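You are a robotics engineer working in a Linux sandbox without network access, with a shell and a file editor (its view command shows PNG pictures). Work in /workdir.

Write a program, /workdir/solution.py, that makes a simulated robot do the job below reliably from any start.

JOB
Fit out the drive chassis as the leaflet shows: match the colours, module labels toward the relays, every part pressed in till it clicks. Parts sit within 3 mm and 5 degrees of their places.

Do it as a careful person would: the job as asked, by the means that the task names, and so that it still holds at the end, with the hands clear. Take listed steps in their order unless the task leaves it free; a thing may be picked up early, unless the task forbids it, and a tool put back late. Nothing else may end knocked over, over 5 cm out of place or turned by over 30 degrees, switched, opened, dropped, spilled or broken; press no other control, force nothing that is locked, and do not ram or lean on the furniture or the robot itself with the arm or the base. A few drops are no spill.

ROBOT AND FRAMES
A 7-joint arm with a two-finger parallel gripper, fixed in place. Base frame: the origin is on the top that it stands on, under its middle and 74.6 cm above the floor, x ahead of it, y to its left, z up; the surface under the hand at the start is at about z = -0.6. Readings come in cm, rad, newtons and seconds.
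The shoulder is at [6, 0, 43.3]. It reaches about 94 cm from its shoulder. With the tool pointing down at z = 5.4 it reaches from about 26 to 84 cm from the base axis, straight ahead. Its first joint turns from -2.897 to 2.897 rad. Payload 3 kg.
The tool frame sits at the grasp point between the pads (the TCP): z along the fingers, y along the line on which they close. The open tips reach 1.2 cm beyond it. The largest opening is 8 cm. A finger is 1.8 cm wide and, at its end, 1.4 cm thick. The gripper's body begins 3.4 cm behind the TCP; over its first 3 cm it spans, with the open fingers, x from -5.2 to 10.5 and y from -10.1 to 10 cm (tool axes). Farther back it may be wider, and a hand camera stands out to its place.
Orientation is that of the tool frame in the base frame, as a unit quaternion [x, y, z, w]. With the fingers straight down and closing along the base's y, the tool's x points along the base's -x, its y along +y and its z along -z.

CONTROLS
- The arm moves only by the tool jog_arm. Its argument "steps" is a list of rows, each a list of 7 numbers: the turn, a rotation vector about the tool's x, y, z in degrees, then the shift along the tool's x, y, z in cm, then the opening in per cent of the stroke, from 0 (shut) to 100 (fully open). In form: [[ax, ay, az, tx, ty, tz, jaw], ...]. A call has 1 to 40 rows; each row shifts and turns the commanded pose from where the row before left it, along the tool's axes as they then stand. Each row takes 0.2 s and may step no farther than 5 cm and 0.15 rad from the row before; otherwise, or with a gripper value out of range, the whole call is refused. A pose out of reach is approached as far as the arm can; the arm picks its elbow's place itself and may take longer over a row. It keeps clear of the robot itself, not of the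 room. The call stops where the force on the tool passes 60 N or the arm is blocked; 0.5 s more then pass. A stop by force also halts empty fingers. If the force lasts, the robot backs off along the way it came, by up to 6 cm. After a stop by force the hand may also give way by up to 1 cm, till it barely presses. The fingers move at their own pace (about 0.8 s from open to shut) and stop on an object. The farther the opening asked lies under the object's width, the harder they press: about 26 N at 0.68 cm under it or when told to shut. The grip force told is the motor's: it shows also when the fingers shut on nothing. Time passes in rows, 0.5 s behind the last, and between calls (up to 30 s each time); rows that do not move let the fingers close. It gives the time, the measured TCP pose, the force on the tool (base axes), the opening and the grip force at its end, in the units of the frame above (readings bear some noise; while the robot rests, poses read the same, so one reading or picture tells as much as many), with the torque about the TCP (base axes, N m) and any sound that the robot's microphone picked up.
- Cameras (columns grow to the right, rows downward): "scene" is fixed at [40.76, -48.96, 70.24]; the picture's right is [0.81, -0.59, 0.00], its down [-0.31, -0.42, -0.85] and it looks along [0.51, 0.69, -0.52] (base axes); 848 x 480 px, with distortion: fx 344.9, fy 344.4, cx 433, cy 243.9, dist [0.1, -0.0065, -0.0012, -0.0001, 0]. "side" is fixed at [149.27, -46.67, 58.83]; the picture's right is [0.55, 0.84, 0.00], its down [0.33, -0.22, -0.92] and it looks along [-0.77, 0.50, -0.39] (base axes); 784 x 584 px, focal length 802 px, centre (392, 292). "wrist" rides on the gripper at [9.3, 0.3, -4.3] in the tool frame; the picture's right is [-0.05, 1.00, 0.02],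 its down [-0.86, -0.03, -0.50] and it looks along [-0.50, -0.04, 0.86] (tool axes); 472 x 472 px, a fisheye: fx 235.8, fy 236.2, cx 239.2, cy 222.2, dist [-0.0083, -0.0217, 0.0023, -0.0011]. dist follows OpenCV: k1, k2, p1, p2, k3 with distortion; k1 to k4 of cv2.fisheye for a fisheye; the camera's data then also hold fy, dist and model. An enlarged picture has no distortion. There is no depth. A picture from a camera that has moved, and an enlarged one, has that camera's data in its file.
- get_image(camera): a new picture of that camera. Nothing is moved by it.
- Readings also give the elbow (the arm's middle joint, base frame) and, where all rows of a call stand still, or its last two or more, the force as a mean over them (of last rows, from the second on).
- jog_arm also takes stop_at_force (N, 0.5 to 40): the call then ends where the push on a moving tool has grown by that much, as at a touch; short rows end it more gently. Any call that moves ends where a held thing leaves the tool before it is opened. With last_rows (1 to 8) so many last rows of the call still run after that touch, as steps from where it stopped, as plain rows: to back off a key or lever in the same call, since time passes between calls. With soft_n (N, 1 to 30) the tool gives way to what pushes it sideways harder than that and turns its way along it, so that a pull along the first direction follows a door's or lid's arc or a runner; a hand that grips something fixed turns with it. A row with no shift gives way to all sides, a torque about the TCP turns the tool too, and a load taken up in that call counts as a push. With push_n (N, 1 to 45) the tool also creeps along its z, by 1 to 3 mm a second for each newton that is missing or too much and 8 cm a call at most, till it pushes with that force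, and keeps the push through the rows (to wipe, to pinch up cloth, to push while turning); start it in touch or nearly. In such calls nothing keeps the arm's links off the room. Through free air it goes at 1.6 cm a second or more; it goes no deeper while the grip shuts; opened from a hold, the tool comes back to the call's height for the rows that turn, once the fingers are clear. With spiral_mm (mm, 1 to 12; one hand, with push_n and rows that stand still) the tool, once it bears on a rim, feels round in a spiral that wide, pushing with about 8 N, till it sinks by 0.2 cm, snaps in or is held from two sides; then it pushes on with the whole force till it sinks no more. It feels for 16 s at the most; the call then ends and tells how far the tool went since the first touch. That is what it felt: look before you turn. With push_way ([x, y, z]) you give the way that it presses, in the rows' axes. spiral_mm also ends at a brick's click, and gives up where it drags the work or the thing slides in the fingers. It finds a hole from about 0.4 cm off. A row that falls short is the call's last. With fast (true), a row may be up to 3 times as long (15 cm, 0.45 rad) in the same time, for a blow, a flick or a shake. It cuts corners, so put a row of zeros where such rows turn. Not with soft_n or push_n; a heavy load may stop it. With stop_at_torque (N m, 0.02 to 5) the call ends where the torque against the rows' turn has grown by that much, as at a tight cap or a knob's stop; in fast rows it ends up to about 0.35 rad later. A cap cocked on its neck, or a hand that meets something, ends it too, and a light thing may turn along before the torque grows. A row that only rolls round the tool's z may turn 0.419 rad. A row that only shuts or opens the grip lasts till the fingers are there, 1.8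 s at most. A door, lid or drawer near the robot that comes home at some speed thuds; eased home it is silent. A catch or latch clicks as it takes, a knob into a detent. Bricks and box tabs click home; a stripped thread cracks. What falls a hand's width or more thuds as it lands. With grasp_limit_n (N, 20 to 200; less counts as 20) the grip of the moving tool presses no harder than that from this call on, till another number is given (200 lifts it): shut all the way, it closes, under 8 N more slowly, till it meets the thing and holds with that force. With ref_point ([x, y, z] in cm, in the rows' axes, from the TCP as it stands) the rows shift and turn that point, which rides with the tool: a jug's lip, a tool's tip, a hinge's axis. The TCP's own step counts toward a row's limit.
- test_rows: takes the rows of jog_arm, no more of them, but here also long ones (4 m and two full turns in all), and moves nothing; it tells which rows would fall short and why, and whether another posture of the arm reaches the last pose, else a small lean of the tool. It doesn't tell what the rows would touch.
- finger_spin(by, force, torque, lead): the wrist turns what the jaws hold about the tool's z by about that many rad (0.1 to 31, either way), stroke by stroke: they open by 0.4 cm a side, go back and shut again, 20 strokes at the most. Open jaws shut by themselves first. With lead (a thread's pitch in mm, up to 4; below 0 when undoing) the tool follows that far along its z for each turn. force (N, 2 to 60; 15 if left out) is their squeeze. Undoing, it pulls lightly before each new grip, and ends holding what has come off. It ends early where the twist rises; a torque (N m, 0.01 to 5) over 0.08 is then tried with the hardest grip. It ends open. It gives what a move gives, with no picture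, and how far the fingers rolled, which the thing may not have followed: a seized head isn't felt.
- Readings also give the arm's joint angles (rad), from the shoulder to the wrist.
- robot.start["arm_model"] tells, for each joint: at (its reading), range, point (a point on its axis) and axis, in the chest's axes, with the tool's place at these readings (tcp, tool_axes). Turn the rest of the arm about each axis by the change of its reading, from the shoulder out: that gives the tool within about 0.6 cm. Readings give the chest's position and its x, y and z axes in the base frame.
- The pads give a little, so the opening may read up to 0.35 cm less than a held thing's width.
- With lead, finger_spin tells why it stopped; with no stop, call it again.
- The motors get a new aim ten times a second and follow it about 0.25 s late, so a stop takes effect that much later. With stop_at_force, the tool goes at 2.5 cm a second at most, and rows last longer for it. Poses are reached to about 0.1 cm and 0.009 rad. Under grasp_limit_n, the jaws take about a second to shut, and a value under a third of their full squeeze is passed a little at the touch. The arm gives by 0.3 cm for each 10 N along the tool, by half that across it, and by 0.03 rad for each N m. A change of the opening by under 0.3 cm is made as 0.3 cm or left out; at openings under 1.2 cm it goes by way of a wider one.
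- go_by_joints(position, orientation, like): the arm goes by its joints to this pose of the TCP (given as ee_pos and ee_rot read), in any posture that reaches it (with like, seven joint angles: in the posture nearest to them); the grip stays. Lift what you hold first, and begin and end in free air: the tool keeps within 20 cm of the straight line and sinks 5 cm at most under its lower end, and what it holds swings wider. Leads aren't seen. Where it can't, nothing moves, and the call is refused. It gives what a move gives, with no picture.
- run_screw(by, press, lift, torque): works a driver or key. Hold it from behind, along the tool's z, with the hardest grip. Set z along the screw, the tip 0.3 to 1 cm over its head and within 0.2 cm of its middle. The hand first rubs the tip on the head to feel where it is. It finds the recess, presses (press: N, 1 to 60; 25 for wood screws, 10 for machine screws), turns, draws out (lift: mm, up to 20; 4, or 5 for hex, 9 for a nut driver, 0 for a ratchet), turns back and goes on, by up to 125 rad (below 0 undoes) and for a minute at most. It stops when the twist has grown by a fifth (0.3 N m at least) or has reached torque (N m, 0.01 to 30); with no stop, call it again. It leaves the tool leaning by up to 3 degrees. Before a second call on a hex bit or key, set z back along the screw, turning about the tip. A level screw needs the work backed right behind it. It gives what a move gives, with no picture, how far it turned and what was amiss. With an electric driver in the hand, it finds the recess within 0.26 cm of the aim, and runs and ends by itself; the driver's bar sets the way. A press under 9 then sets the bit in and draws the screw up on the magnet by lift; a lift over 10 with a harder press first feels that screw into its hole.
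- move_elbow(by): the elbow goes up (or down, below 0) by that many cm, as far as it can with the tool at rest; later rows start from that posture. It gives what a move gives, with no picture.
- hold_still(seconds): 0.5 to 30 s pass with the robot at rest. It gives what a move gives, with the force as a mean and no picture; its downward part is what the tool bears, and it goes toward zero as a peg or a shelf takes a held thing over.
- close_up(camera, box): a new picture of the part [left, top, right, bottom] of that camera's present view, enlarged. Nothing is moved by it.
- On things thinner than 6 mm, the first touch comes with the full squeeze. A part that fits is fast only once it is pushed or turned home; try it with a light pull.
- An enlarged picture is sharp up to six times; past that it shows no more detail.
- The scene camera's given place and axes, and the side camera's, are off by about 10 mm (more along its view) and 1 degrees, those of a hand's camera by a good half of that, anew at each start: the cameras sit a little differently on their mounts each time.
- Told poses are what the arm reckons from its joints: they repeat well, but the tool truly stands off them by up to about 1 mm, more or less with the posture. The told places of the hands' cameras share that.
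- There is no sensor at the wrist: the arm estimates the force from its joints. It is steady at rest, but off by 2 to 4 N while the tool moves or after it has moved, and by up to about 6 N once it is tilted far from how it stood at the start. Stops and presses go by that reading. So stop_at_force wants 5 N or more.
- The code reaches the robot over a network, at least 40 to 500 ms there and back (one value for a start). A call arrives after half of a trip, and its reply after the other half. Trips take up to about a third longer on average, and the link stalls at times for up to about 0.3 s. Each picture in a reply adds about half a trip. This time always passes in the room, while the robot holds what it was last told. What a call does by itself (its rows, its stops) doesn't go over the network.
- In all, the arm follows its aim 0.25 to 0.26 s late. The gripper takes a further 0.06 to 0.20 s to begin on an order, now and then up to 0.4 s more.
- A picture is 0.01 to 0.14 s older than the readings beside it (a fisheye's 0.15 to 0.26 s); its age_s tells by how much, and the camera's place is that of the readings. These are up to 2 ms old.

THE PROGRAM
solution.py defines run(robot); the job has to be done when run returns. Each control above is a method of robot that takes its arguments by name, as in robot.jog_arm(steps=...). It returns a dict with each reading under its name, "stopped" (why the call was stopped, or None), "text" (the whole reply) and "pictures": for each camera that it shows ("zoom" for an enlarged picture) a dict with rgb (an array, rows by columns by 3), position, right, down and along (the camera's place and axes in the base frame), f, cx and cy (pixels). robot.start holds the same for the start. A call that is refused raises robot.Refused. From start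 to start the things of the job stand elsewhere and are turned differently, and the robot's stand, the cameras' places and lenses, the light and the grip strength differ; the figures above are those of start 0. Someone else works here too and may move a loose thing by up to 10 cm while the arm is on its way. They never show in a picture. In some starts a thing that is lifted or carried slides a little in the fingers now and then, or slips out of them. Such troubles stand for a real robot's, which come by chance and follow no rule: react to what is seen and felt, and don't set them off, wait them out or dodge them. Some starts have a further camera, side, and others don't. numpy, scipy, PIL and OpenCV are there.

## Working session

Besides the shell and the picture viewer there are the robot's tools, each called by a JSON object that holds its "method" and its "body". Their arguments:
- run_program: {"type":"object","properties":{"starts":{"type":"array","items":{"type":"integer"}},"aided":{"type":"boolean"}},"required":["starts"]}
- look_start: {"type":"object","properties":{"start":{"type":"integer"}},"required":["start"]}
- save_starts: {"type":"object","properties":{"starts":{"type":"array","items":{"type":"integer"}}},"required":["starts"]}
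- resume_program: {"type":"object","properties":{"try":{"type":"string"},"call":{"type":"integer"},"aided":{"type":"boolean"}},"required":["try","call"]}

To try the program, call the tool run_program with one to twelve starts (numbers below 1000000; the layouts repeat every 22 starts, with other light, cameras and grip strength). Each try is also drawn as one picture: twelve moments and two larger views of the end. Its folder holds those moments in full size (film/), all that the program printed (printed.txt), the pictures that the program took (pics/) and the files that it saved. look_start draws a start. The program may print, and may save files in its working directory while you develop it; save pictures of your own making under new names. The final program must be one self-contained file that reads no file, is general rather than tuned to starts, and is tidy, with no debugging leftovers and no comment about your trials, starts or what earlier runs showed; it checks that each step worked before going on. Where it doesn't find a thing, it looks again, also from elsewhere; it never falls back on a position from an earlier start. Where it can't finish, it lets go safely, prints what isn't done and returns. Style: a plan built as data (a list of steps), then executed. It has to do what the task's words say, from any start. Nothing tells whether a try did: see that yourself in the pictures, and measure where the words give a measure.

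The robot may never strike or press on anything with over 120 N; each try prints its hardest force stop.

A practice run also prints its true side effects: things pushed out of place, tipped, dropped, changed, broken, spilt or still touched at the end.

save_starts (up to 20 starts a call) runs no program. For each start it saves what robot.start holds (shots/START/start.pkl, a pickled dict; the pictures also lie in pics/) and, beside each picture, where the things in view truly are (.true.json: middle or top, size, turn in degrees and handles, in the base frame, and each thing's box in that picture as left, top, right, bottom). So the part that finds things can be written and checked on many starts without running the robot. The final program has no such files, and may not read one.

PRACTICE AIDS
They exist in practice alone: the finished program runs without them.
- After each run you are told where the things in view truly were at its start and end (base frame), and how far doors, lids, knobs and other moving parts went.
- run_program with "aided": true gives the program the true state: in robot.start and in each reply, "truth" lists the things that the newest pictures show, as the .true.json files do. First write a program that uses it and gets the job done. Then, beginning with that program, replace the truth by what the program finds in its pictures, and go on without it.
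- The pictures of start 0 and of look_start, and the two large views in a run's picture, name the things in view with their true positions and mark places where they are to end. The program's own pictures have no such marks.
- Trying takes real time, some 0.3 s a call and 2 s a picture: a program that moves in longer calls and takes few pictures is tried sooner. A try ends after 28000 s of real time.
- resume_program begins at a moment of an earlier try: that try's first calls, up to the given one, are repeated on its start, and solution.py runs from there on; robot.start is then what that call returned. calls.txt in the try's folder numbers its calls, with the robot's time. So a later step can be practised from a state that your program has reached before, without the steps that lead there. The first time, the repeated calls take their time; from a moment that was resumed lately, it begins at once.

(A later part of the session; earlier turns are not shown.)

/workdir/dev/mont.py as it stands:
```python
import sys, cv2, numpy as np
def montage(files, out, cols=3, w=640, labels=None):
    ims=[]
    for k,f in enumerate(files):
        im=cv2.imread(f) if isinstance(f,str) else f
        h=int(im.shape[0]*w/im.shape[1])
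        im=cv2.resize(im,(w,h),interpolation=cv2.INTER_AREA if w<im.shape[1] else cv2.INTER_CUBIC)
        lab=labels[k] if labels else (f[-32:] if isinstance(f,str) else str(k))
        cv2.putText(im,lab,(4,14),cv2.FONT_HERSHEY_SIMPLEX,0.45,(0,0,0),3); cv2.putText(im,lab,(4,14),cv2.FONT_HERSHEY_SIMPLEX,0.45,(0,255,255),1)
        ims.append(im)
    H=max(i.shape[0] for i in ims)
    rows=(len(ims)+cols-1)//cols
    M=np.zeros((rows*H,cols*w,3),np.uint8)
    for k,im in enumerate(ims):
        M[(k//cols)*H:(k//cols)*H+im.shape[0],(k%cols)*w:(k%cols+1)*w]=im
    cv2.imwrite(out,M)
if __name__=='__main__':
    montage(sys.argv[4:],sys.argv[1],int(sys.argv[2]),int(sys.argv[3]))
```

View /workdir/pics/m1.png

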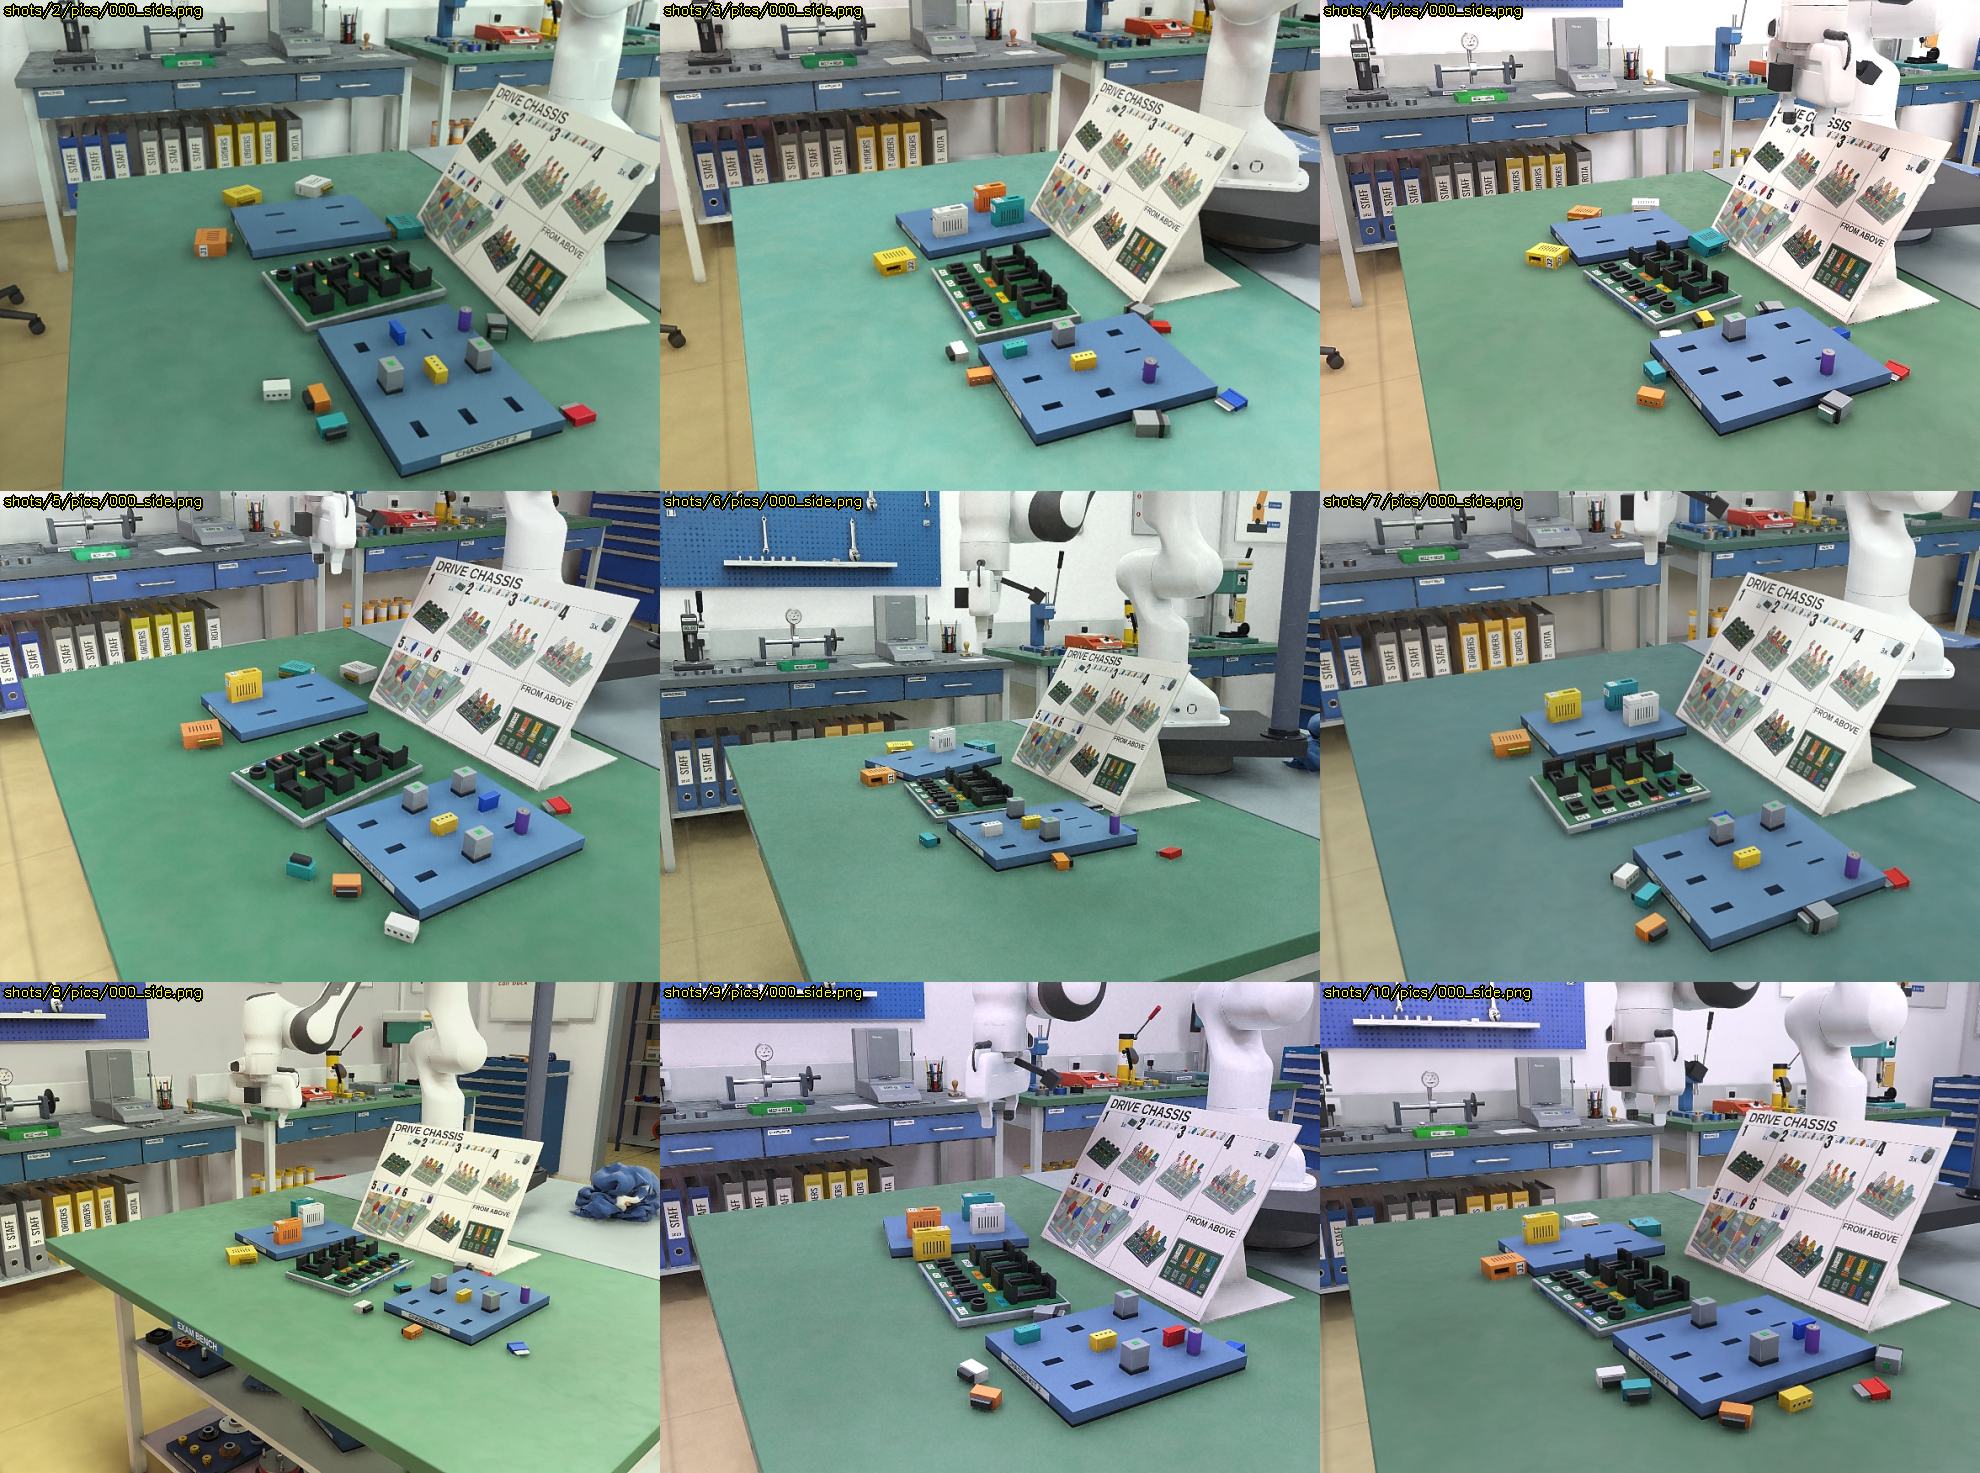

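```bash
cd /workdir && ls runs/004_start0 runs/004_start0/pics && head -c 1500 runs/004_start0/printed.txt; cat runs/004_start0/calls.txt; python3 dev/mont.py pics/m1.png 3 660 $(ls runs/004_start0/pics/*zoom*.png | head -9)
```

```text
runs/004_start0:
calls.txt
film
film.png
pics
printed.txt
solution.py

runs/004_start0/pics:
000_scene.json
000_scene.png
000_side.json
000_side.png
000_wrist.json
000_wrist.png
001_zoom.json
001_zoom.png
002_zoom.json
002_zoom.png
003_zoom.json
003_zoom.png
004_zoom.json
004_zoom.png
005_zoom.json
005_zoom.png
006_zoom.json
006_zoom.png
007_zoom.json
007_zoom.png
008_zoom.json
008_zoom.png
009_zoom.json
009_zoom.png
010_zoom.json
010_zoom.png
011_zoom.json
011_zoom.png
013_zoom.json
013_zoom.png
2.34 times; it has an f, cx and cy of its own {'position': array([149.27, -46.67,  58.83]), 'right': array([0.5486, 0.8361, 0.    ]), 'down': array([ 0.3278, -0.2151, -0.9199]), 'along': array([-0.7691,  0.5047, -0.3921]), 'f': 1874.1, 'cx': 15.9, 'cy': 355.1, 'age_s': 0.116, 'rgb': (584, 784, 3)}
4.87 times; it has an f, cx and cy of its own {'position': array([149.27, -46.67,  58.83]), 'right': array([0.5486, 0.8361, 0.    ]), 'down': array([ 0.3278, -0.2151, -0.9199]), 'along': array([-0.7691,  0.5047, -0.3921]), 'f': 3904.3, 'cx': -133.6, 'cy': 715.4, 'age_s': 0.118, 'rgb': (584, 784, 3)}
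4.87 times; it has an f, cx and cy of its own {'position': array([149.27, -46.67,  58.83]), 'right': array([0.5486, 0.8361, 0.    ]), 'down': array([ 0.3278, -0.2151, -0.9199]), 'along': array([-0.7691,  0.5047, -0.3921]), 'f': 3904.3, 'cx': -644.6, 'cy': 618.1, 'age_s': 0.09, 'rgb': (584, 784, 3)}
4.87 times; it has an f, cx and cy of its own {'position': array([149.27, -46.67,  58.83]), 'right': array([0.5486, 0.8361, 0.    ]), 'down': array([ 0.3278, -0.2151, -0.9199]), 'along': array([-0.7691,  0.5047, -0.3921]), 'f': 3904.3, 'cx': -133.6, 'cy': 350.4, 'age_s': 0.102, 'rgb': (584, 784, 3)}
4.87 times; it has an f, cx and cy of its own {'position': array([149.27, -46.67,  58.83]), 'right': array([0.5486, 0.8361, 0.    ]), 'down': array([ 0.3278, -0.2151, -0.9199]), 'along': array([-0.7691,  0.5047, -0.3921]), 'f': 3904.3, 'cx': -498.6, 'cy': 131.4, 'age_s': 0.067, 'rgb': (584, 784, 3)1 0.2 s close_up
2 0.7 s close_up
3 1.1 s close_up
4 1.6 s close_up
5 2.1 s close_up
6 2.5 s close_up
7 3.1 s close_up
8 3.6 s close_up
9 4.0 s close_up
10 4.7 s close_up
11 5.1 s close_up
12 5.7 s close_up
```

View /workdir/pics/m1.png

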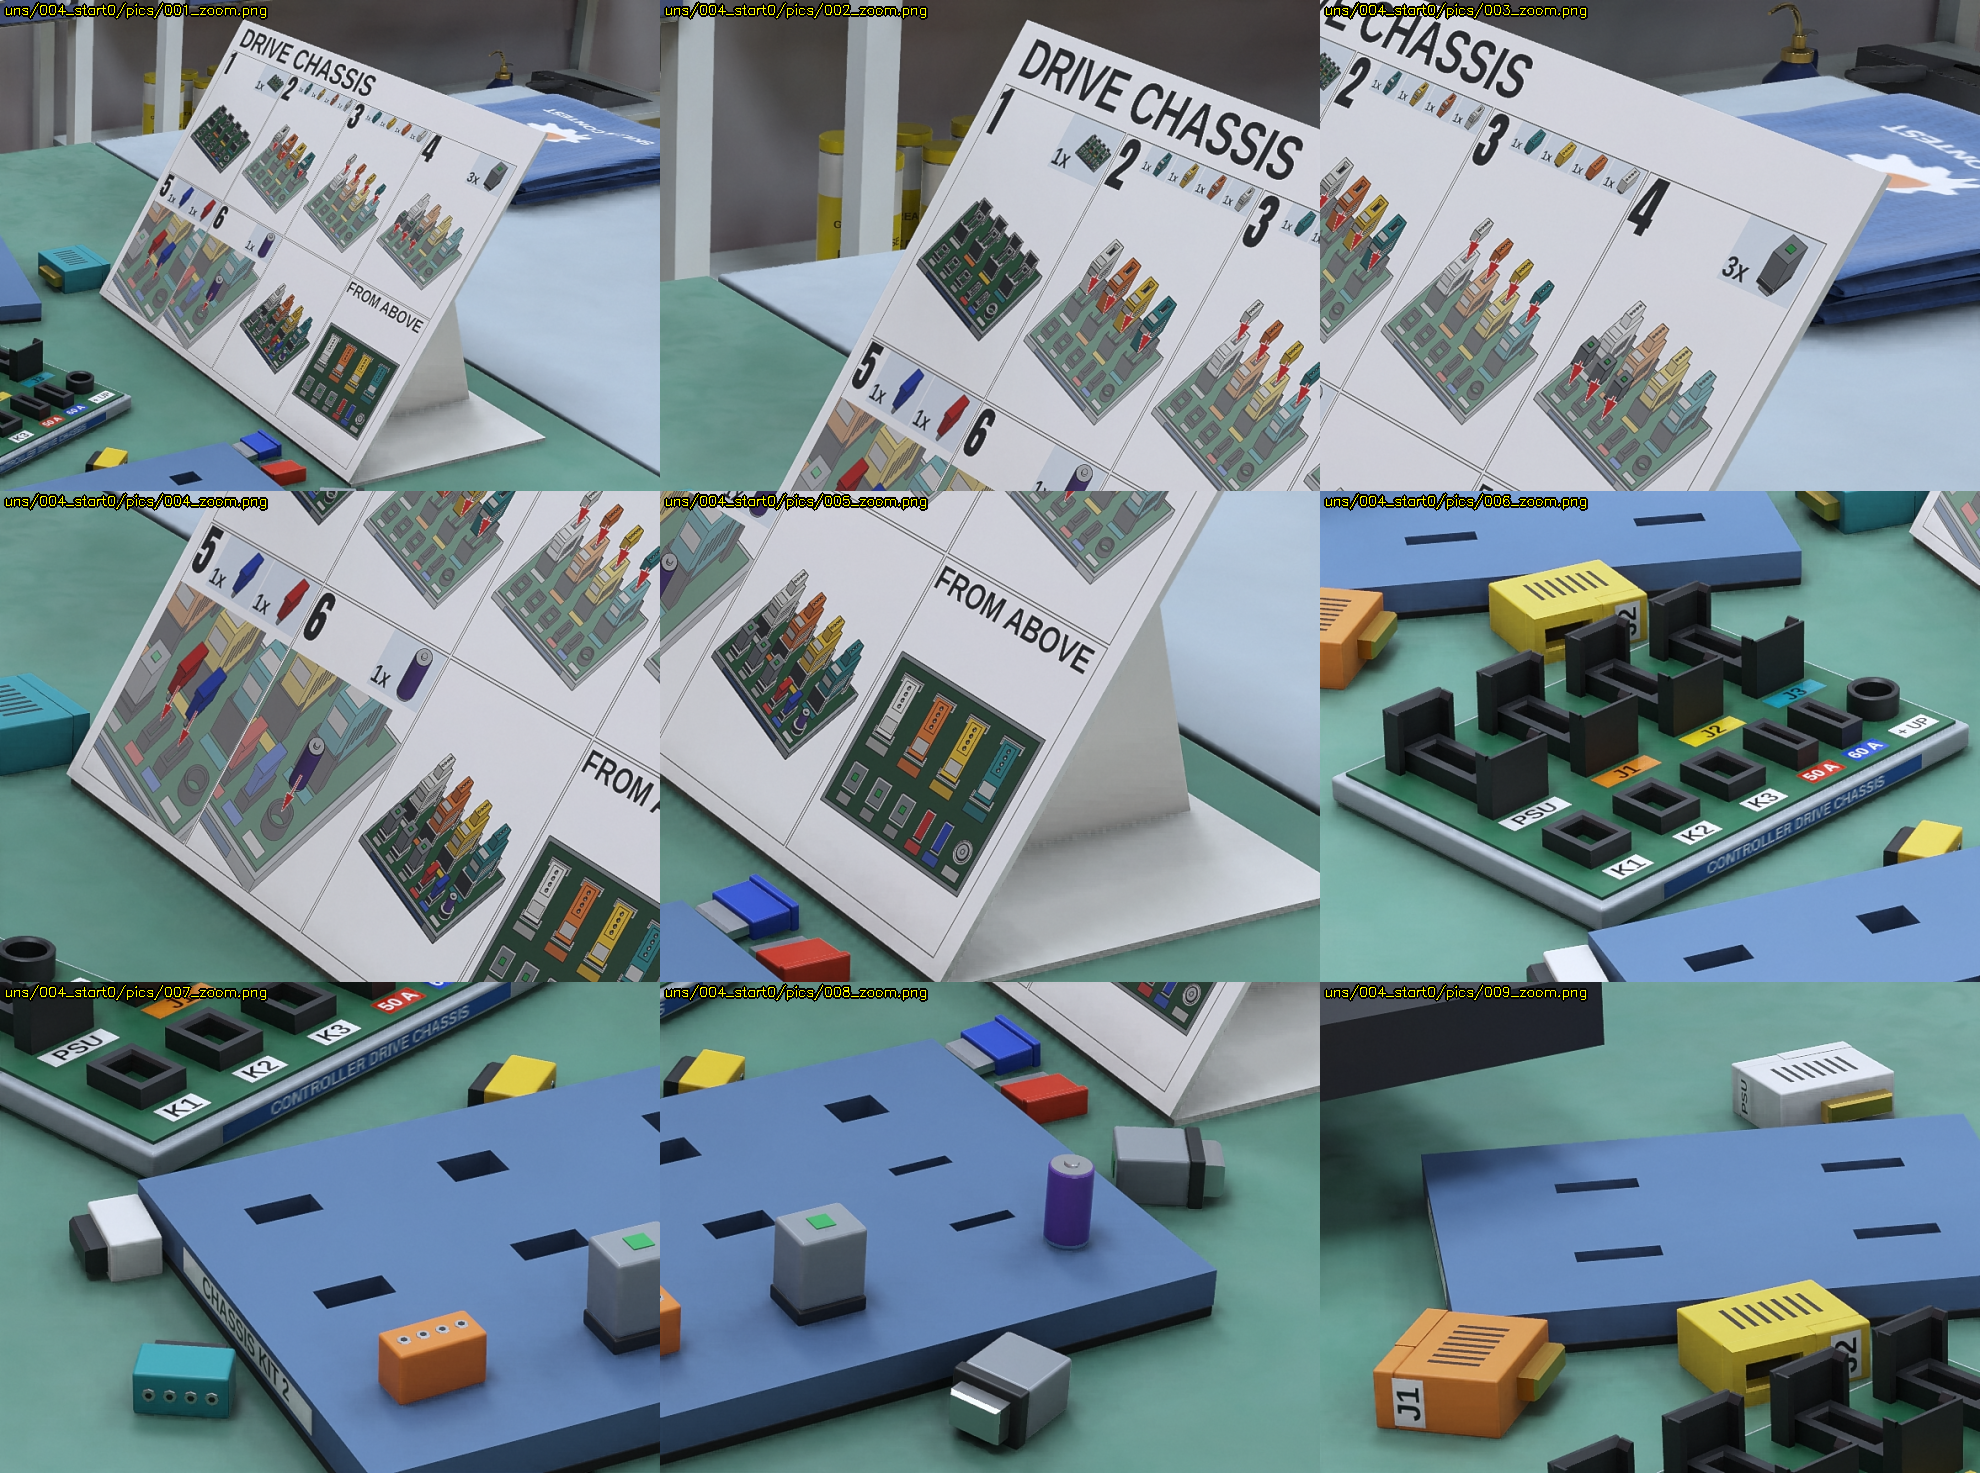

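```bash
cd /workdir && cat > dev/truth.py <<'EOF'
import json, glob, pickle, numpy as np
def things(i):
    T={}
    for f in glob.glob(f'/workdir/shots/{i}/pics/*.true.json'):
        for t in json.load(open(f))['things']:
            T[(t['name'],tuple(t['centre']))]=t
    return list(T.values())
def start(i): return pickle.load(open(f'/workdir/shots/{i}/start.pkl','rb'))
EOF
cd dev && python3 -c "
from truth import *
import collections
C=collections.defaultdict(list)
for i in range(24):
    T=things(i)
    rs=[np.hypot(t['centre'][0]-6,t['centre'][1]) for t in T if 'chassis' not in t['name']]
    ch=[t for t in T if t['name']=='drive chassis'][0]
    lf=[(t['centre'],t['yaw']) for t in T if 'leaflet' in t['name']]
    print(i,len(rs),'r %.0f-%.0f'%(min(rs),max(rs)),'ch',ch['centre'],ch['yaw'],ch['size'],'leaf',lf,[ (t['name'],t['size']) for t in T if 'board' in t['name']], list(start(i)['pictures']))
    for t in T: C[t['name'].split()[-1]].append((t['tilt'], round(t['foot_top_z'][0]-ch['foot_top_z'][0])))
for k,v in C.items(): print(k,sorted(collections.Counter(v).items()))
for i in (0,22):
    print([(t['centre'],t['yaw'],t['tilt']) for t in things(i)])
"
```

```text
0 14 r 26-83 ch [50.7, 13.8, 1.6] 103.0 [23.2, 17.0, 4.4] leaf [([57.0, 45.6, 12.6], -9.0)] [] ['scene', 'wrist', 'side']
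1 14 r 37-77 ch [56.5, 22.2, 1.7] 154.0 [22.9, 16.8, 4.4] leaf [([25.5, 16.3, 12.7], 105.0)] [] ['scene', 'wrist', 'side']
2 14 r 34-77 ch [36.3, 42.3, 1.7] 46.0 [23.9, 17.5, 4.6] leaf [] [] ['scene', 'wrist', 'side']
3 14 r 41-69 ch [34.3, 43.7, 1.3] 133.0 [22.7, 16.6, 4.4] leaf [] [] ['scene', 'wrist', 'side']
4 14 r 34-74 ch [52.6, 19.7, 1.3] 111.0 [23.0, 16.9, 4.4] leaf [([22.9, 15.5, 12.3], 101.0)] [] ['scene', 'wrist', 'side']
5 14 r 34-81 ch [57.1, 26.4, 1.7] 22.0 [23.8, 17.5, 4.6] leaf [] [('chassis module board', [19.9, 25.8, 2.0])] ['scene', 'wrist', 'side']
6 14 r 43-72 ch [48.5, 33.2, 2.2] 116.0 [23.1, 16.9, 4.4] leaf [([21.4, 17.3, 13.2], 120.0)] [] ['scene', 'wrist', 'side']
7 14 r 43-75 ch [46.8, 37.7, 1.7] -144.0 [23.0, 16.9, 4.4] leaf [([21.2, 18.2, 12.7], 126.0)] [] ['scene', 'wrist', 'side']
8 14 r 38-82 ch [58.7, 5.7, 1.9] 176.0 [23.1, 17.0, 4.4] leaf [] [('chassis module board', [19.3, 25.1, 1.9])] ['scene', 'wrist', 'side']
9 14 r 48-79 ch [37.0, 47.0, 1.6] 133.0 [23.2, 17.0, 4.5] leaf [] [('chassis module board', [19.4, 25.2, 1.9])] ['scene', 'wrist', 'side']
10 14 r 38-71 ch [56.8, 9.5, 2.1] 95.0 [23.9, 17.6, 4.6] leaf [([24.2, 14.7, 13.1], 96.0)] [] ['scene', 'wrist', 'side']
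11 14 r 43-77 ch [46.9, 36.7, 1.5] 111.0 [23.2, 17.0, 4.4] leaf [] [('chassis module board', [19.3, 25.1, 1.9])] ['scene', 'wrist', 'side']
12 14 r 36-83 ch [40.7, 43.4, 1.9] 124.0 [23.3, 17.1, 4.5] leaf [([17.6, 26.8, 12.9], 128.0)] [] ['scene', 'wrist', 'side']
13 14 r 38-73 ch [55.2, 4.1, 1.5] 114.0 [23.7, 17.4, 4.5] leaf [([25.3, 4.0, 12.5], 90.0)] [] ['scene', 'wrist', 'side']
14 14 r 36-81 ch [57.8, 26.9, 2.1] 29.0 [23.1, 16.9, 4.4] leaf [([25.2, 19.0, 13.2], 105.0)] [] ['scene', 'wrist', 'side']
15 14 r 34-71 ch [55.2, 15.0, 2.3] -163.0 [24.0, 17.6, 4.6] leaf [] [('chassis module board', [20.0, 26.0, 2.0])] ['scene', 'wrist', 'side']
16 14 r 46-76 ch [43.5, 38.7, 1.3] -133.0 [23.3, 17.1, 4.5] leaf [] [('chassis plug board', [19.4, 25.3, 1.9])] ['scene', 'wrist', 'side']
17 14 r 37-77 ch [38.8, 39.9, 2.0] -57.0 [22.3, 16.3, 4.3] leaf [] [('chassis module board', [18.6, 24.1, 1.9])] ['scene', 'wrist', 'side']
18 14 r 36-77 ch [45.7, 37.3, 1.8] -138.0 [23.8, 17.5, 4.6] leaf [] [('chassis plug board', [19.8, 25.8, 2.0])] ['scene', 'wrist', 'side']
19 14 r 24-86 ch [52.5, 30.8, 1.9] -127.0 [23.3, 17.1, 4.5] leaf [] [('chassis plug board', [19.4, 25.2, 1.9])] ['scene', 'wrist', 'side']
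20 14 r 48-80 ch [56.5, 19.7, 1.8] 105.0 [23.6, 17.3, 4.5] leaf [] [('chassis module board', [19.6, 25.5, 2.0])] ['scene', 'wrist', 'side']
21 14 r 40-83 ch [57.2, 27.0, 1.9] 0.0 [22.3, 16.3, 4.3] leaf [([25.7, 24.8, 13.0], 90.0)] [] ['scene', 'wrist', 'side']
22 14 r 26-83 ch [50.7, 13.8, 1.6] 103.0 [23.2, 17.0, 4.4] leaf [] [('chassis module board', [19.3, 25.1, 1.9])] ['scene', 'wrist', 'side']
23 14 r 37-77 ch [56.5, 22.2, 1.7] 154.0 [22.9, 16.8, 4.4] leaf [([25.5, 16.3, 12.7], 105.0)] [] ['scene', 'wrist', 'side']
chassis [((0, 0), 24)]
module [((0, 0), 5), ((0, 1), 32), ((15, 0), 1), ((18, 0), 1), ((20, -1), 1), ((36, 0), 1), ((90, 0), 52), ((102, 0), 1), ((103, 0), 2)]
plug [((0, 1), 26), ((90, 0), 69), ((180, 0), 1)]
relay [((0, 1), 42), ((91, 0), 30)]
fuse [((0, 1), 9), ((85, 0), 39)]
battery [((0, 2), 24)]
leaflet [((0, 0), 11)]
board [((0, 0), 11)]
[([50.7, 13.8, 1.6], 103.0, 0), ([10.8, 34.8, 0.6], -11.0, 90), ([31.3, 6.8, 0.6], 40.0, 90), ([34.8, 18.3, 0.6], 165.0, 90), ([29.4, 39.6, 0.6], -118.0, 90), ([65.1, 0.9, 0.1], -105.0, 90), ([79.7, 4.0, 1.8], -7.0, 0), ([64.1, 18.6, 0.1], -146.0, 90), ([73.6, -1.3, 0.1], 140.0, 90), ([87.6, 13.8, 0.4], 105.0, 91), ([80.9, 11.1, 2.6], 171.0, 0), ([79.6, 29.2, 0.4], -130.0, 91), ([71.8, 29.7, -0.1], 170.0, 85), ([67.9, 30.6, -0.1], -97.0, 85), ([82.5, 21.2, 2.9], -165.0, 0), ([57.0, 45.6, 12.6], -9.0, 0)]
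[([50.7, 13.8, 1.6], 103.0, 0), ([11.3, 34.9, 0.6], -28.0, 90), ([31.2, 6.9, 0.6], 36.0, 90), ([34.8, 18.3, 0.6], 163.0, 90), ([30.7, 39.9, 0.6], -108.0, 90), ([65.1, 0.9, 0.1], -105.0, 90), ([79.7, 4.0, 1.8], -7.0, 0), ([64.1, 18.6, 0.1], -146.0, 90), ([73.6, -1.3, 0.1], 140.0, 90), ([87.6, 13.8, 0.4], 105.0, 91), ([80.9, 11.1, 2.6], 171.0, 0), ([79.6, 29.2, 0.4], -130.0, 91), ([71.8, 29.7, -0.1], 170.0, 85), ([67.9, 30.6, -0.1], -97.0, 85), ([82.5, 21.2, 2.9], -165.0, 0), ([22.9, 23.0, 0.3], -21.0, 0)]
```

View /workdir/pics/m2.png

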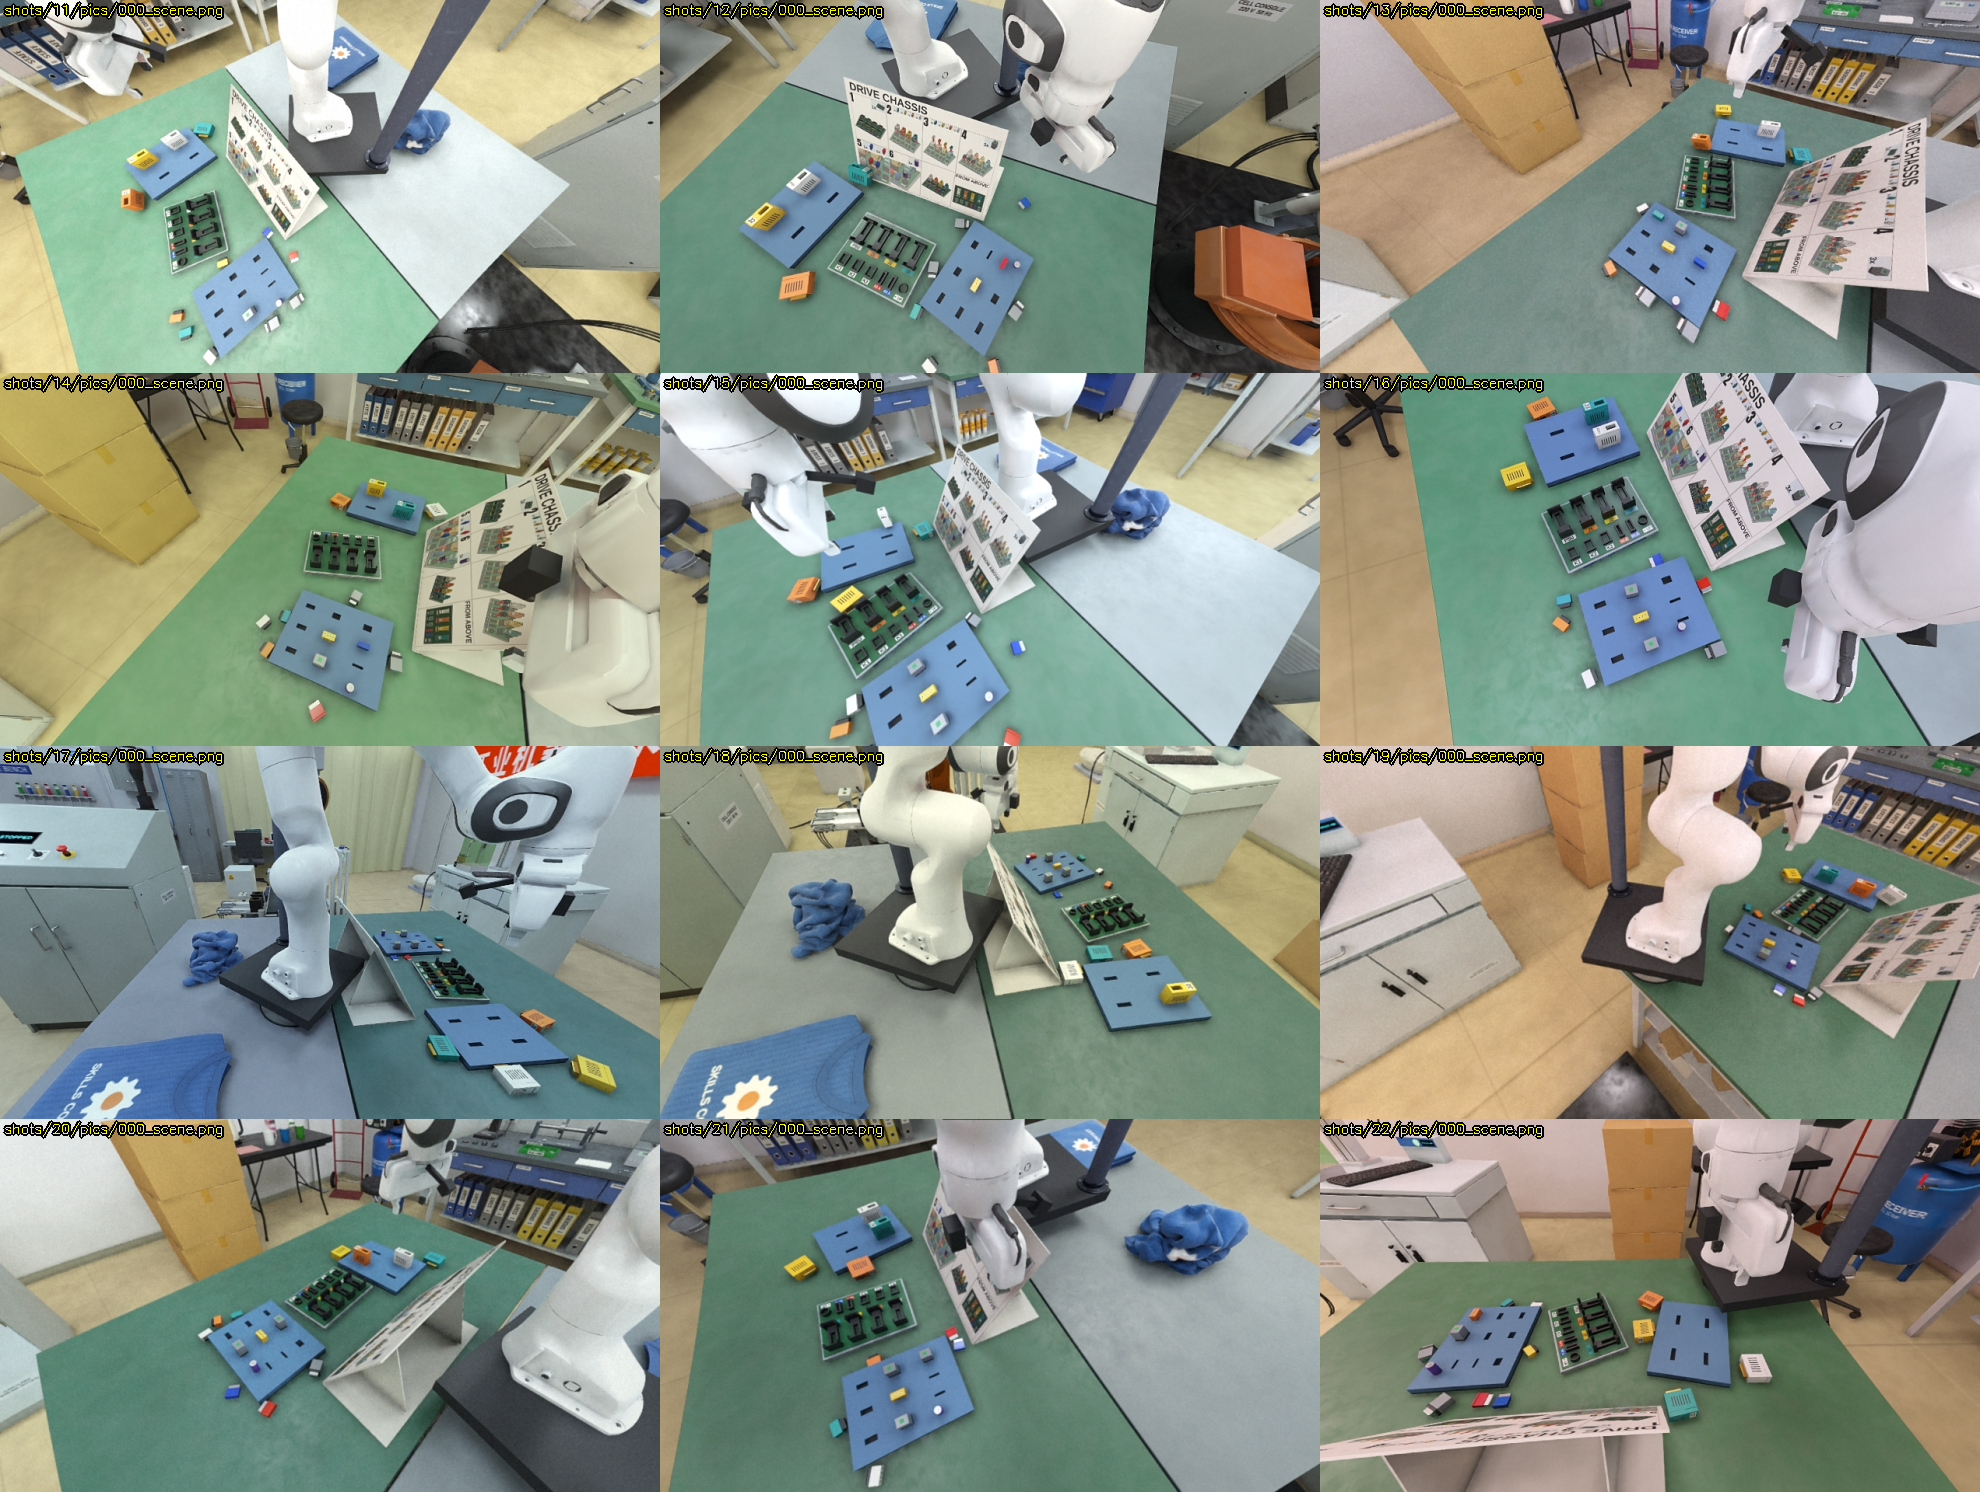

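```bash
cd /workdir && python3 dev/mont.py pics/m1.png 4 472 $(for i in 0 1 2 4 8 12 16 19; do echo shots/$i/pics/000_wrist.png; done); cd dev; python3 -c "
from truth import *
from scipy.spatial.transform import Rotation as R
np.set_printoptions(precision=3,suppress=True)
for i in range(24):
    s=start(i); p=s['pictures']['wrist']; M=R.from_quat(s['ee_rot']).as_matrix()
    print(i,M.T@(p['position']-s['ee_pos']),M.T@p['along'],M.T@p['right'],p['f'],p['cx'],p['cy'],p['rgb'].shape,p.get('model'),s['chest position'],s['pictures']['scene']['rgb'].shape,s['pictures']['scene']['f'])
"
```

```text
0 [ 9.279  0.339 -4.32 ] [-0.501 -0.044  0.864] [-0.046  0.999  0.024] 235.8 239.2 222.2 (472, 472, 3) fisheye [-0.01, 0.01, 43.3] (480, 848, 3) 344.9
1 [ 8.62  -0.173 -4.22 ] [-0.501  0.003  0.865] [0.019 1.    0.007] 229.8 231.5 230.3 (472, 472, 3) fisheye [0.0, -0.0, 43.31] (480, 848, 3) 307.0
2 [ 8.345 -0.057 -4.092] [-0.54  -0.028  0.841] [-0.059  0.998 -0.005] 240.2 250.0 250.2 (472, 472, 3) fisheye [-0.01, 0.01, 43.29] (480, 848, 3) 271.9
3 [ 8.868  0.07  -4.363] [-0.605 -0.04   0.795] [-0.089  0.996 -0.017] 220.7 222.3 223.9 (472, 472, 3) fisheye [-0.01, 0.01, 43.29] (480, 848, 3) 243.7
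4 [ 9.249 -0.598 -4.58 ] [-0.543 -0.058  0.838] [-0.069  0.997  0.024] 246.9 238.4 237.3 (472, 472, 3) fisheye [0.0, 0.03, 43.31] (480, 848, 3) 315.4
5 [ 8.35  0.08 -4.17] [-0.57  -0.011  0.822] [0.059 0.997 0.055] 243.9 234.0 234.3 (472, 472, 3) fisheye [0.02, -0.0, 43.3] (480, 848, 3) 332.7
6 [ 8.93  0.63 -4.31] [-0.526 -0.022  0.851] [-0.07   0.997 -0.018] 232.5 244.1 231.5 (472, 472, 3) fisheye [-0.0, 0.0, 43.3] (480, 848, 3) 350.7
7 [ 8.64  0.41 -4.16] [-0.595  0.049  0.802] [ 0.002  0.998 -0.059] 241.1 238.9 232.7 (472, 472, 3) fisheye [0.0, 0.01, 43.3] (480, 848, 3) 312.5
8 [ 8.59 -0.31 -4.37] [-0.553 -0.067  0.831] [-0.104  0.995  0.012] 232.4 231.1 241.1 (472, 472, 3) fisheye [-0.01, 0.01, 43.3] (480, 848, 3) 371.7
9 [ 8.62 -0.23 -4.24] [-0.58  -0.009  0.815] [0.053 0.997 0.049] 243.8 238.0 230.4 (472, 472, 3) fisheye [0.0, 0.0, 43.3] (480, 848, 3) 313.6
10 [ 9.27 -0.5  -4.6 ] [-0.601  0.033  0.799] [0.087 0.996 0.025] 240.5 227.0 250.2 (472, 472, 3) fisheye [0.01, -0.01, 43.31] (480, 848, 3) 333.5
11 [ 9.291 -0.291 -4.45 ] [-0.531  0.057  0.845] [-0.019  0.997 -0.079] 242.2 237.4 227.4 (472, 472, 3) fisheye [-0.0, 0.0, 43.31] (480, 848, 3) 245.1
12 [ 9.208 -0.062 -4.454] [-0.593  0.053  0.803] [0.097 0.995 0.006] 228.8 238.6 238.3 (472, 472, 3) fisheye [-0.0, -0.0, 43.28] (480, 848, 3) 315.0
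13 [ 8.5  -0.12 -4.43] [-0.599  0.016  0.801] [-0.043  0.998 -0.052] 221.8 223.7 231.4 (472, 472, 3) fisheye [0.01, -0.01, 43.3] (480, 848, 3) 281.6
14 [ 9.21   0.52  -4.751] [-0.531 -0.061  0.845] [-0.108  0.994  0.004] 246.2 233.6 235.4 (472, 472, 3) fisheye [0.01, 0.01, 43.31] (480, 848, 3) 274.6
15 [ 9.14   0.062 -4.4  ] [-0.533  0.028  0.846] [-0.006  0.999 -0.036] 234.8 250.2 239.1 (472, 472, 3) fisheye [0.0, -0.02, 43.29] (480, 848, 3) 253.6
16 [ 8.118  0.54  -3.669] [-0.558 -0.01   0.83 ] [-0.016  1.     0.001] 251.5 245.3 239.7 (472, 472, 3) fisheye [0.01, -0.0, 43.3] (480, 848, 3) 410.9
17 [ 8.742  0.47  -4.247] [-0.576  0.066  0.815] [ 0.05   0.998 -0.045] 242.7 238.7 223.8 (472, 472, 3) fisheye [-0.01, 0.01, 43.3] (480, 848, 3) 310.9
18 [ 9.18  0.02 -4.48] [-0.569 -0.041  0.821] [-0.091  0.996 -0.013] 239.0 250.2 239.5 (472, 472, 3) fisheye [0.0, 0.0, 43.31] (480, 848, 3) 388.0
19 [ 8.81  0.47 -4.62] [-0.578  0.024  0.816] [-0.034  0.998 -0.054] 231.4 243.4 235.5 (472, 472, 3) fisheye [0.0, -0.01, 43.28] (480, 848, 3) 329.2
20 [ 8.941 -0.22  -4.478] [-0.505  0.032  0.862] [ 0.045  0.999 -0.01 ] 241.0 240.5 231.9 (472, 472, 3) fisheye [0.01, -0.0, 43.3] (480, 848, 3) 315.9
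21 [ 9.27   0.176 -4.719] [-0.558 -0.051  0.828] [-0.099  0.995 -0.005] 245.6 229.2 239.2 (472, 472, 3) fisheye [-0.01, 0.0, 43.29] (480, 848, 3) 293.3
22 [ 9.27  0.69 -4.36] [-0.501  0.034  0.865] [ 0.004  0.999 -0.037] 228.1 221.8 233.1 (472, 472, 3) fisheye [-0.0, -0.0, 43.31] (480, 848, 3) 328.1
23 [ 8.97  -0.551 -4.661] [-0.563  0.026  0.826] [0.078 0.997 0.022] 232.5 233.8 242.3 (472, 472, 3) fisheye [-0.01, -0.01, 43.3] (480, 848, 3) 290.2
```

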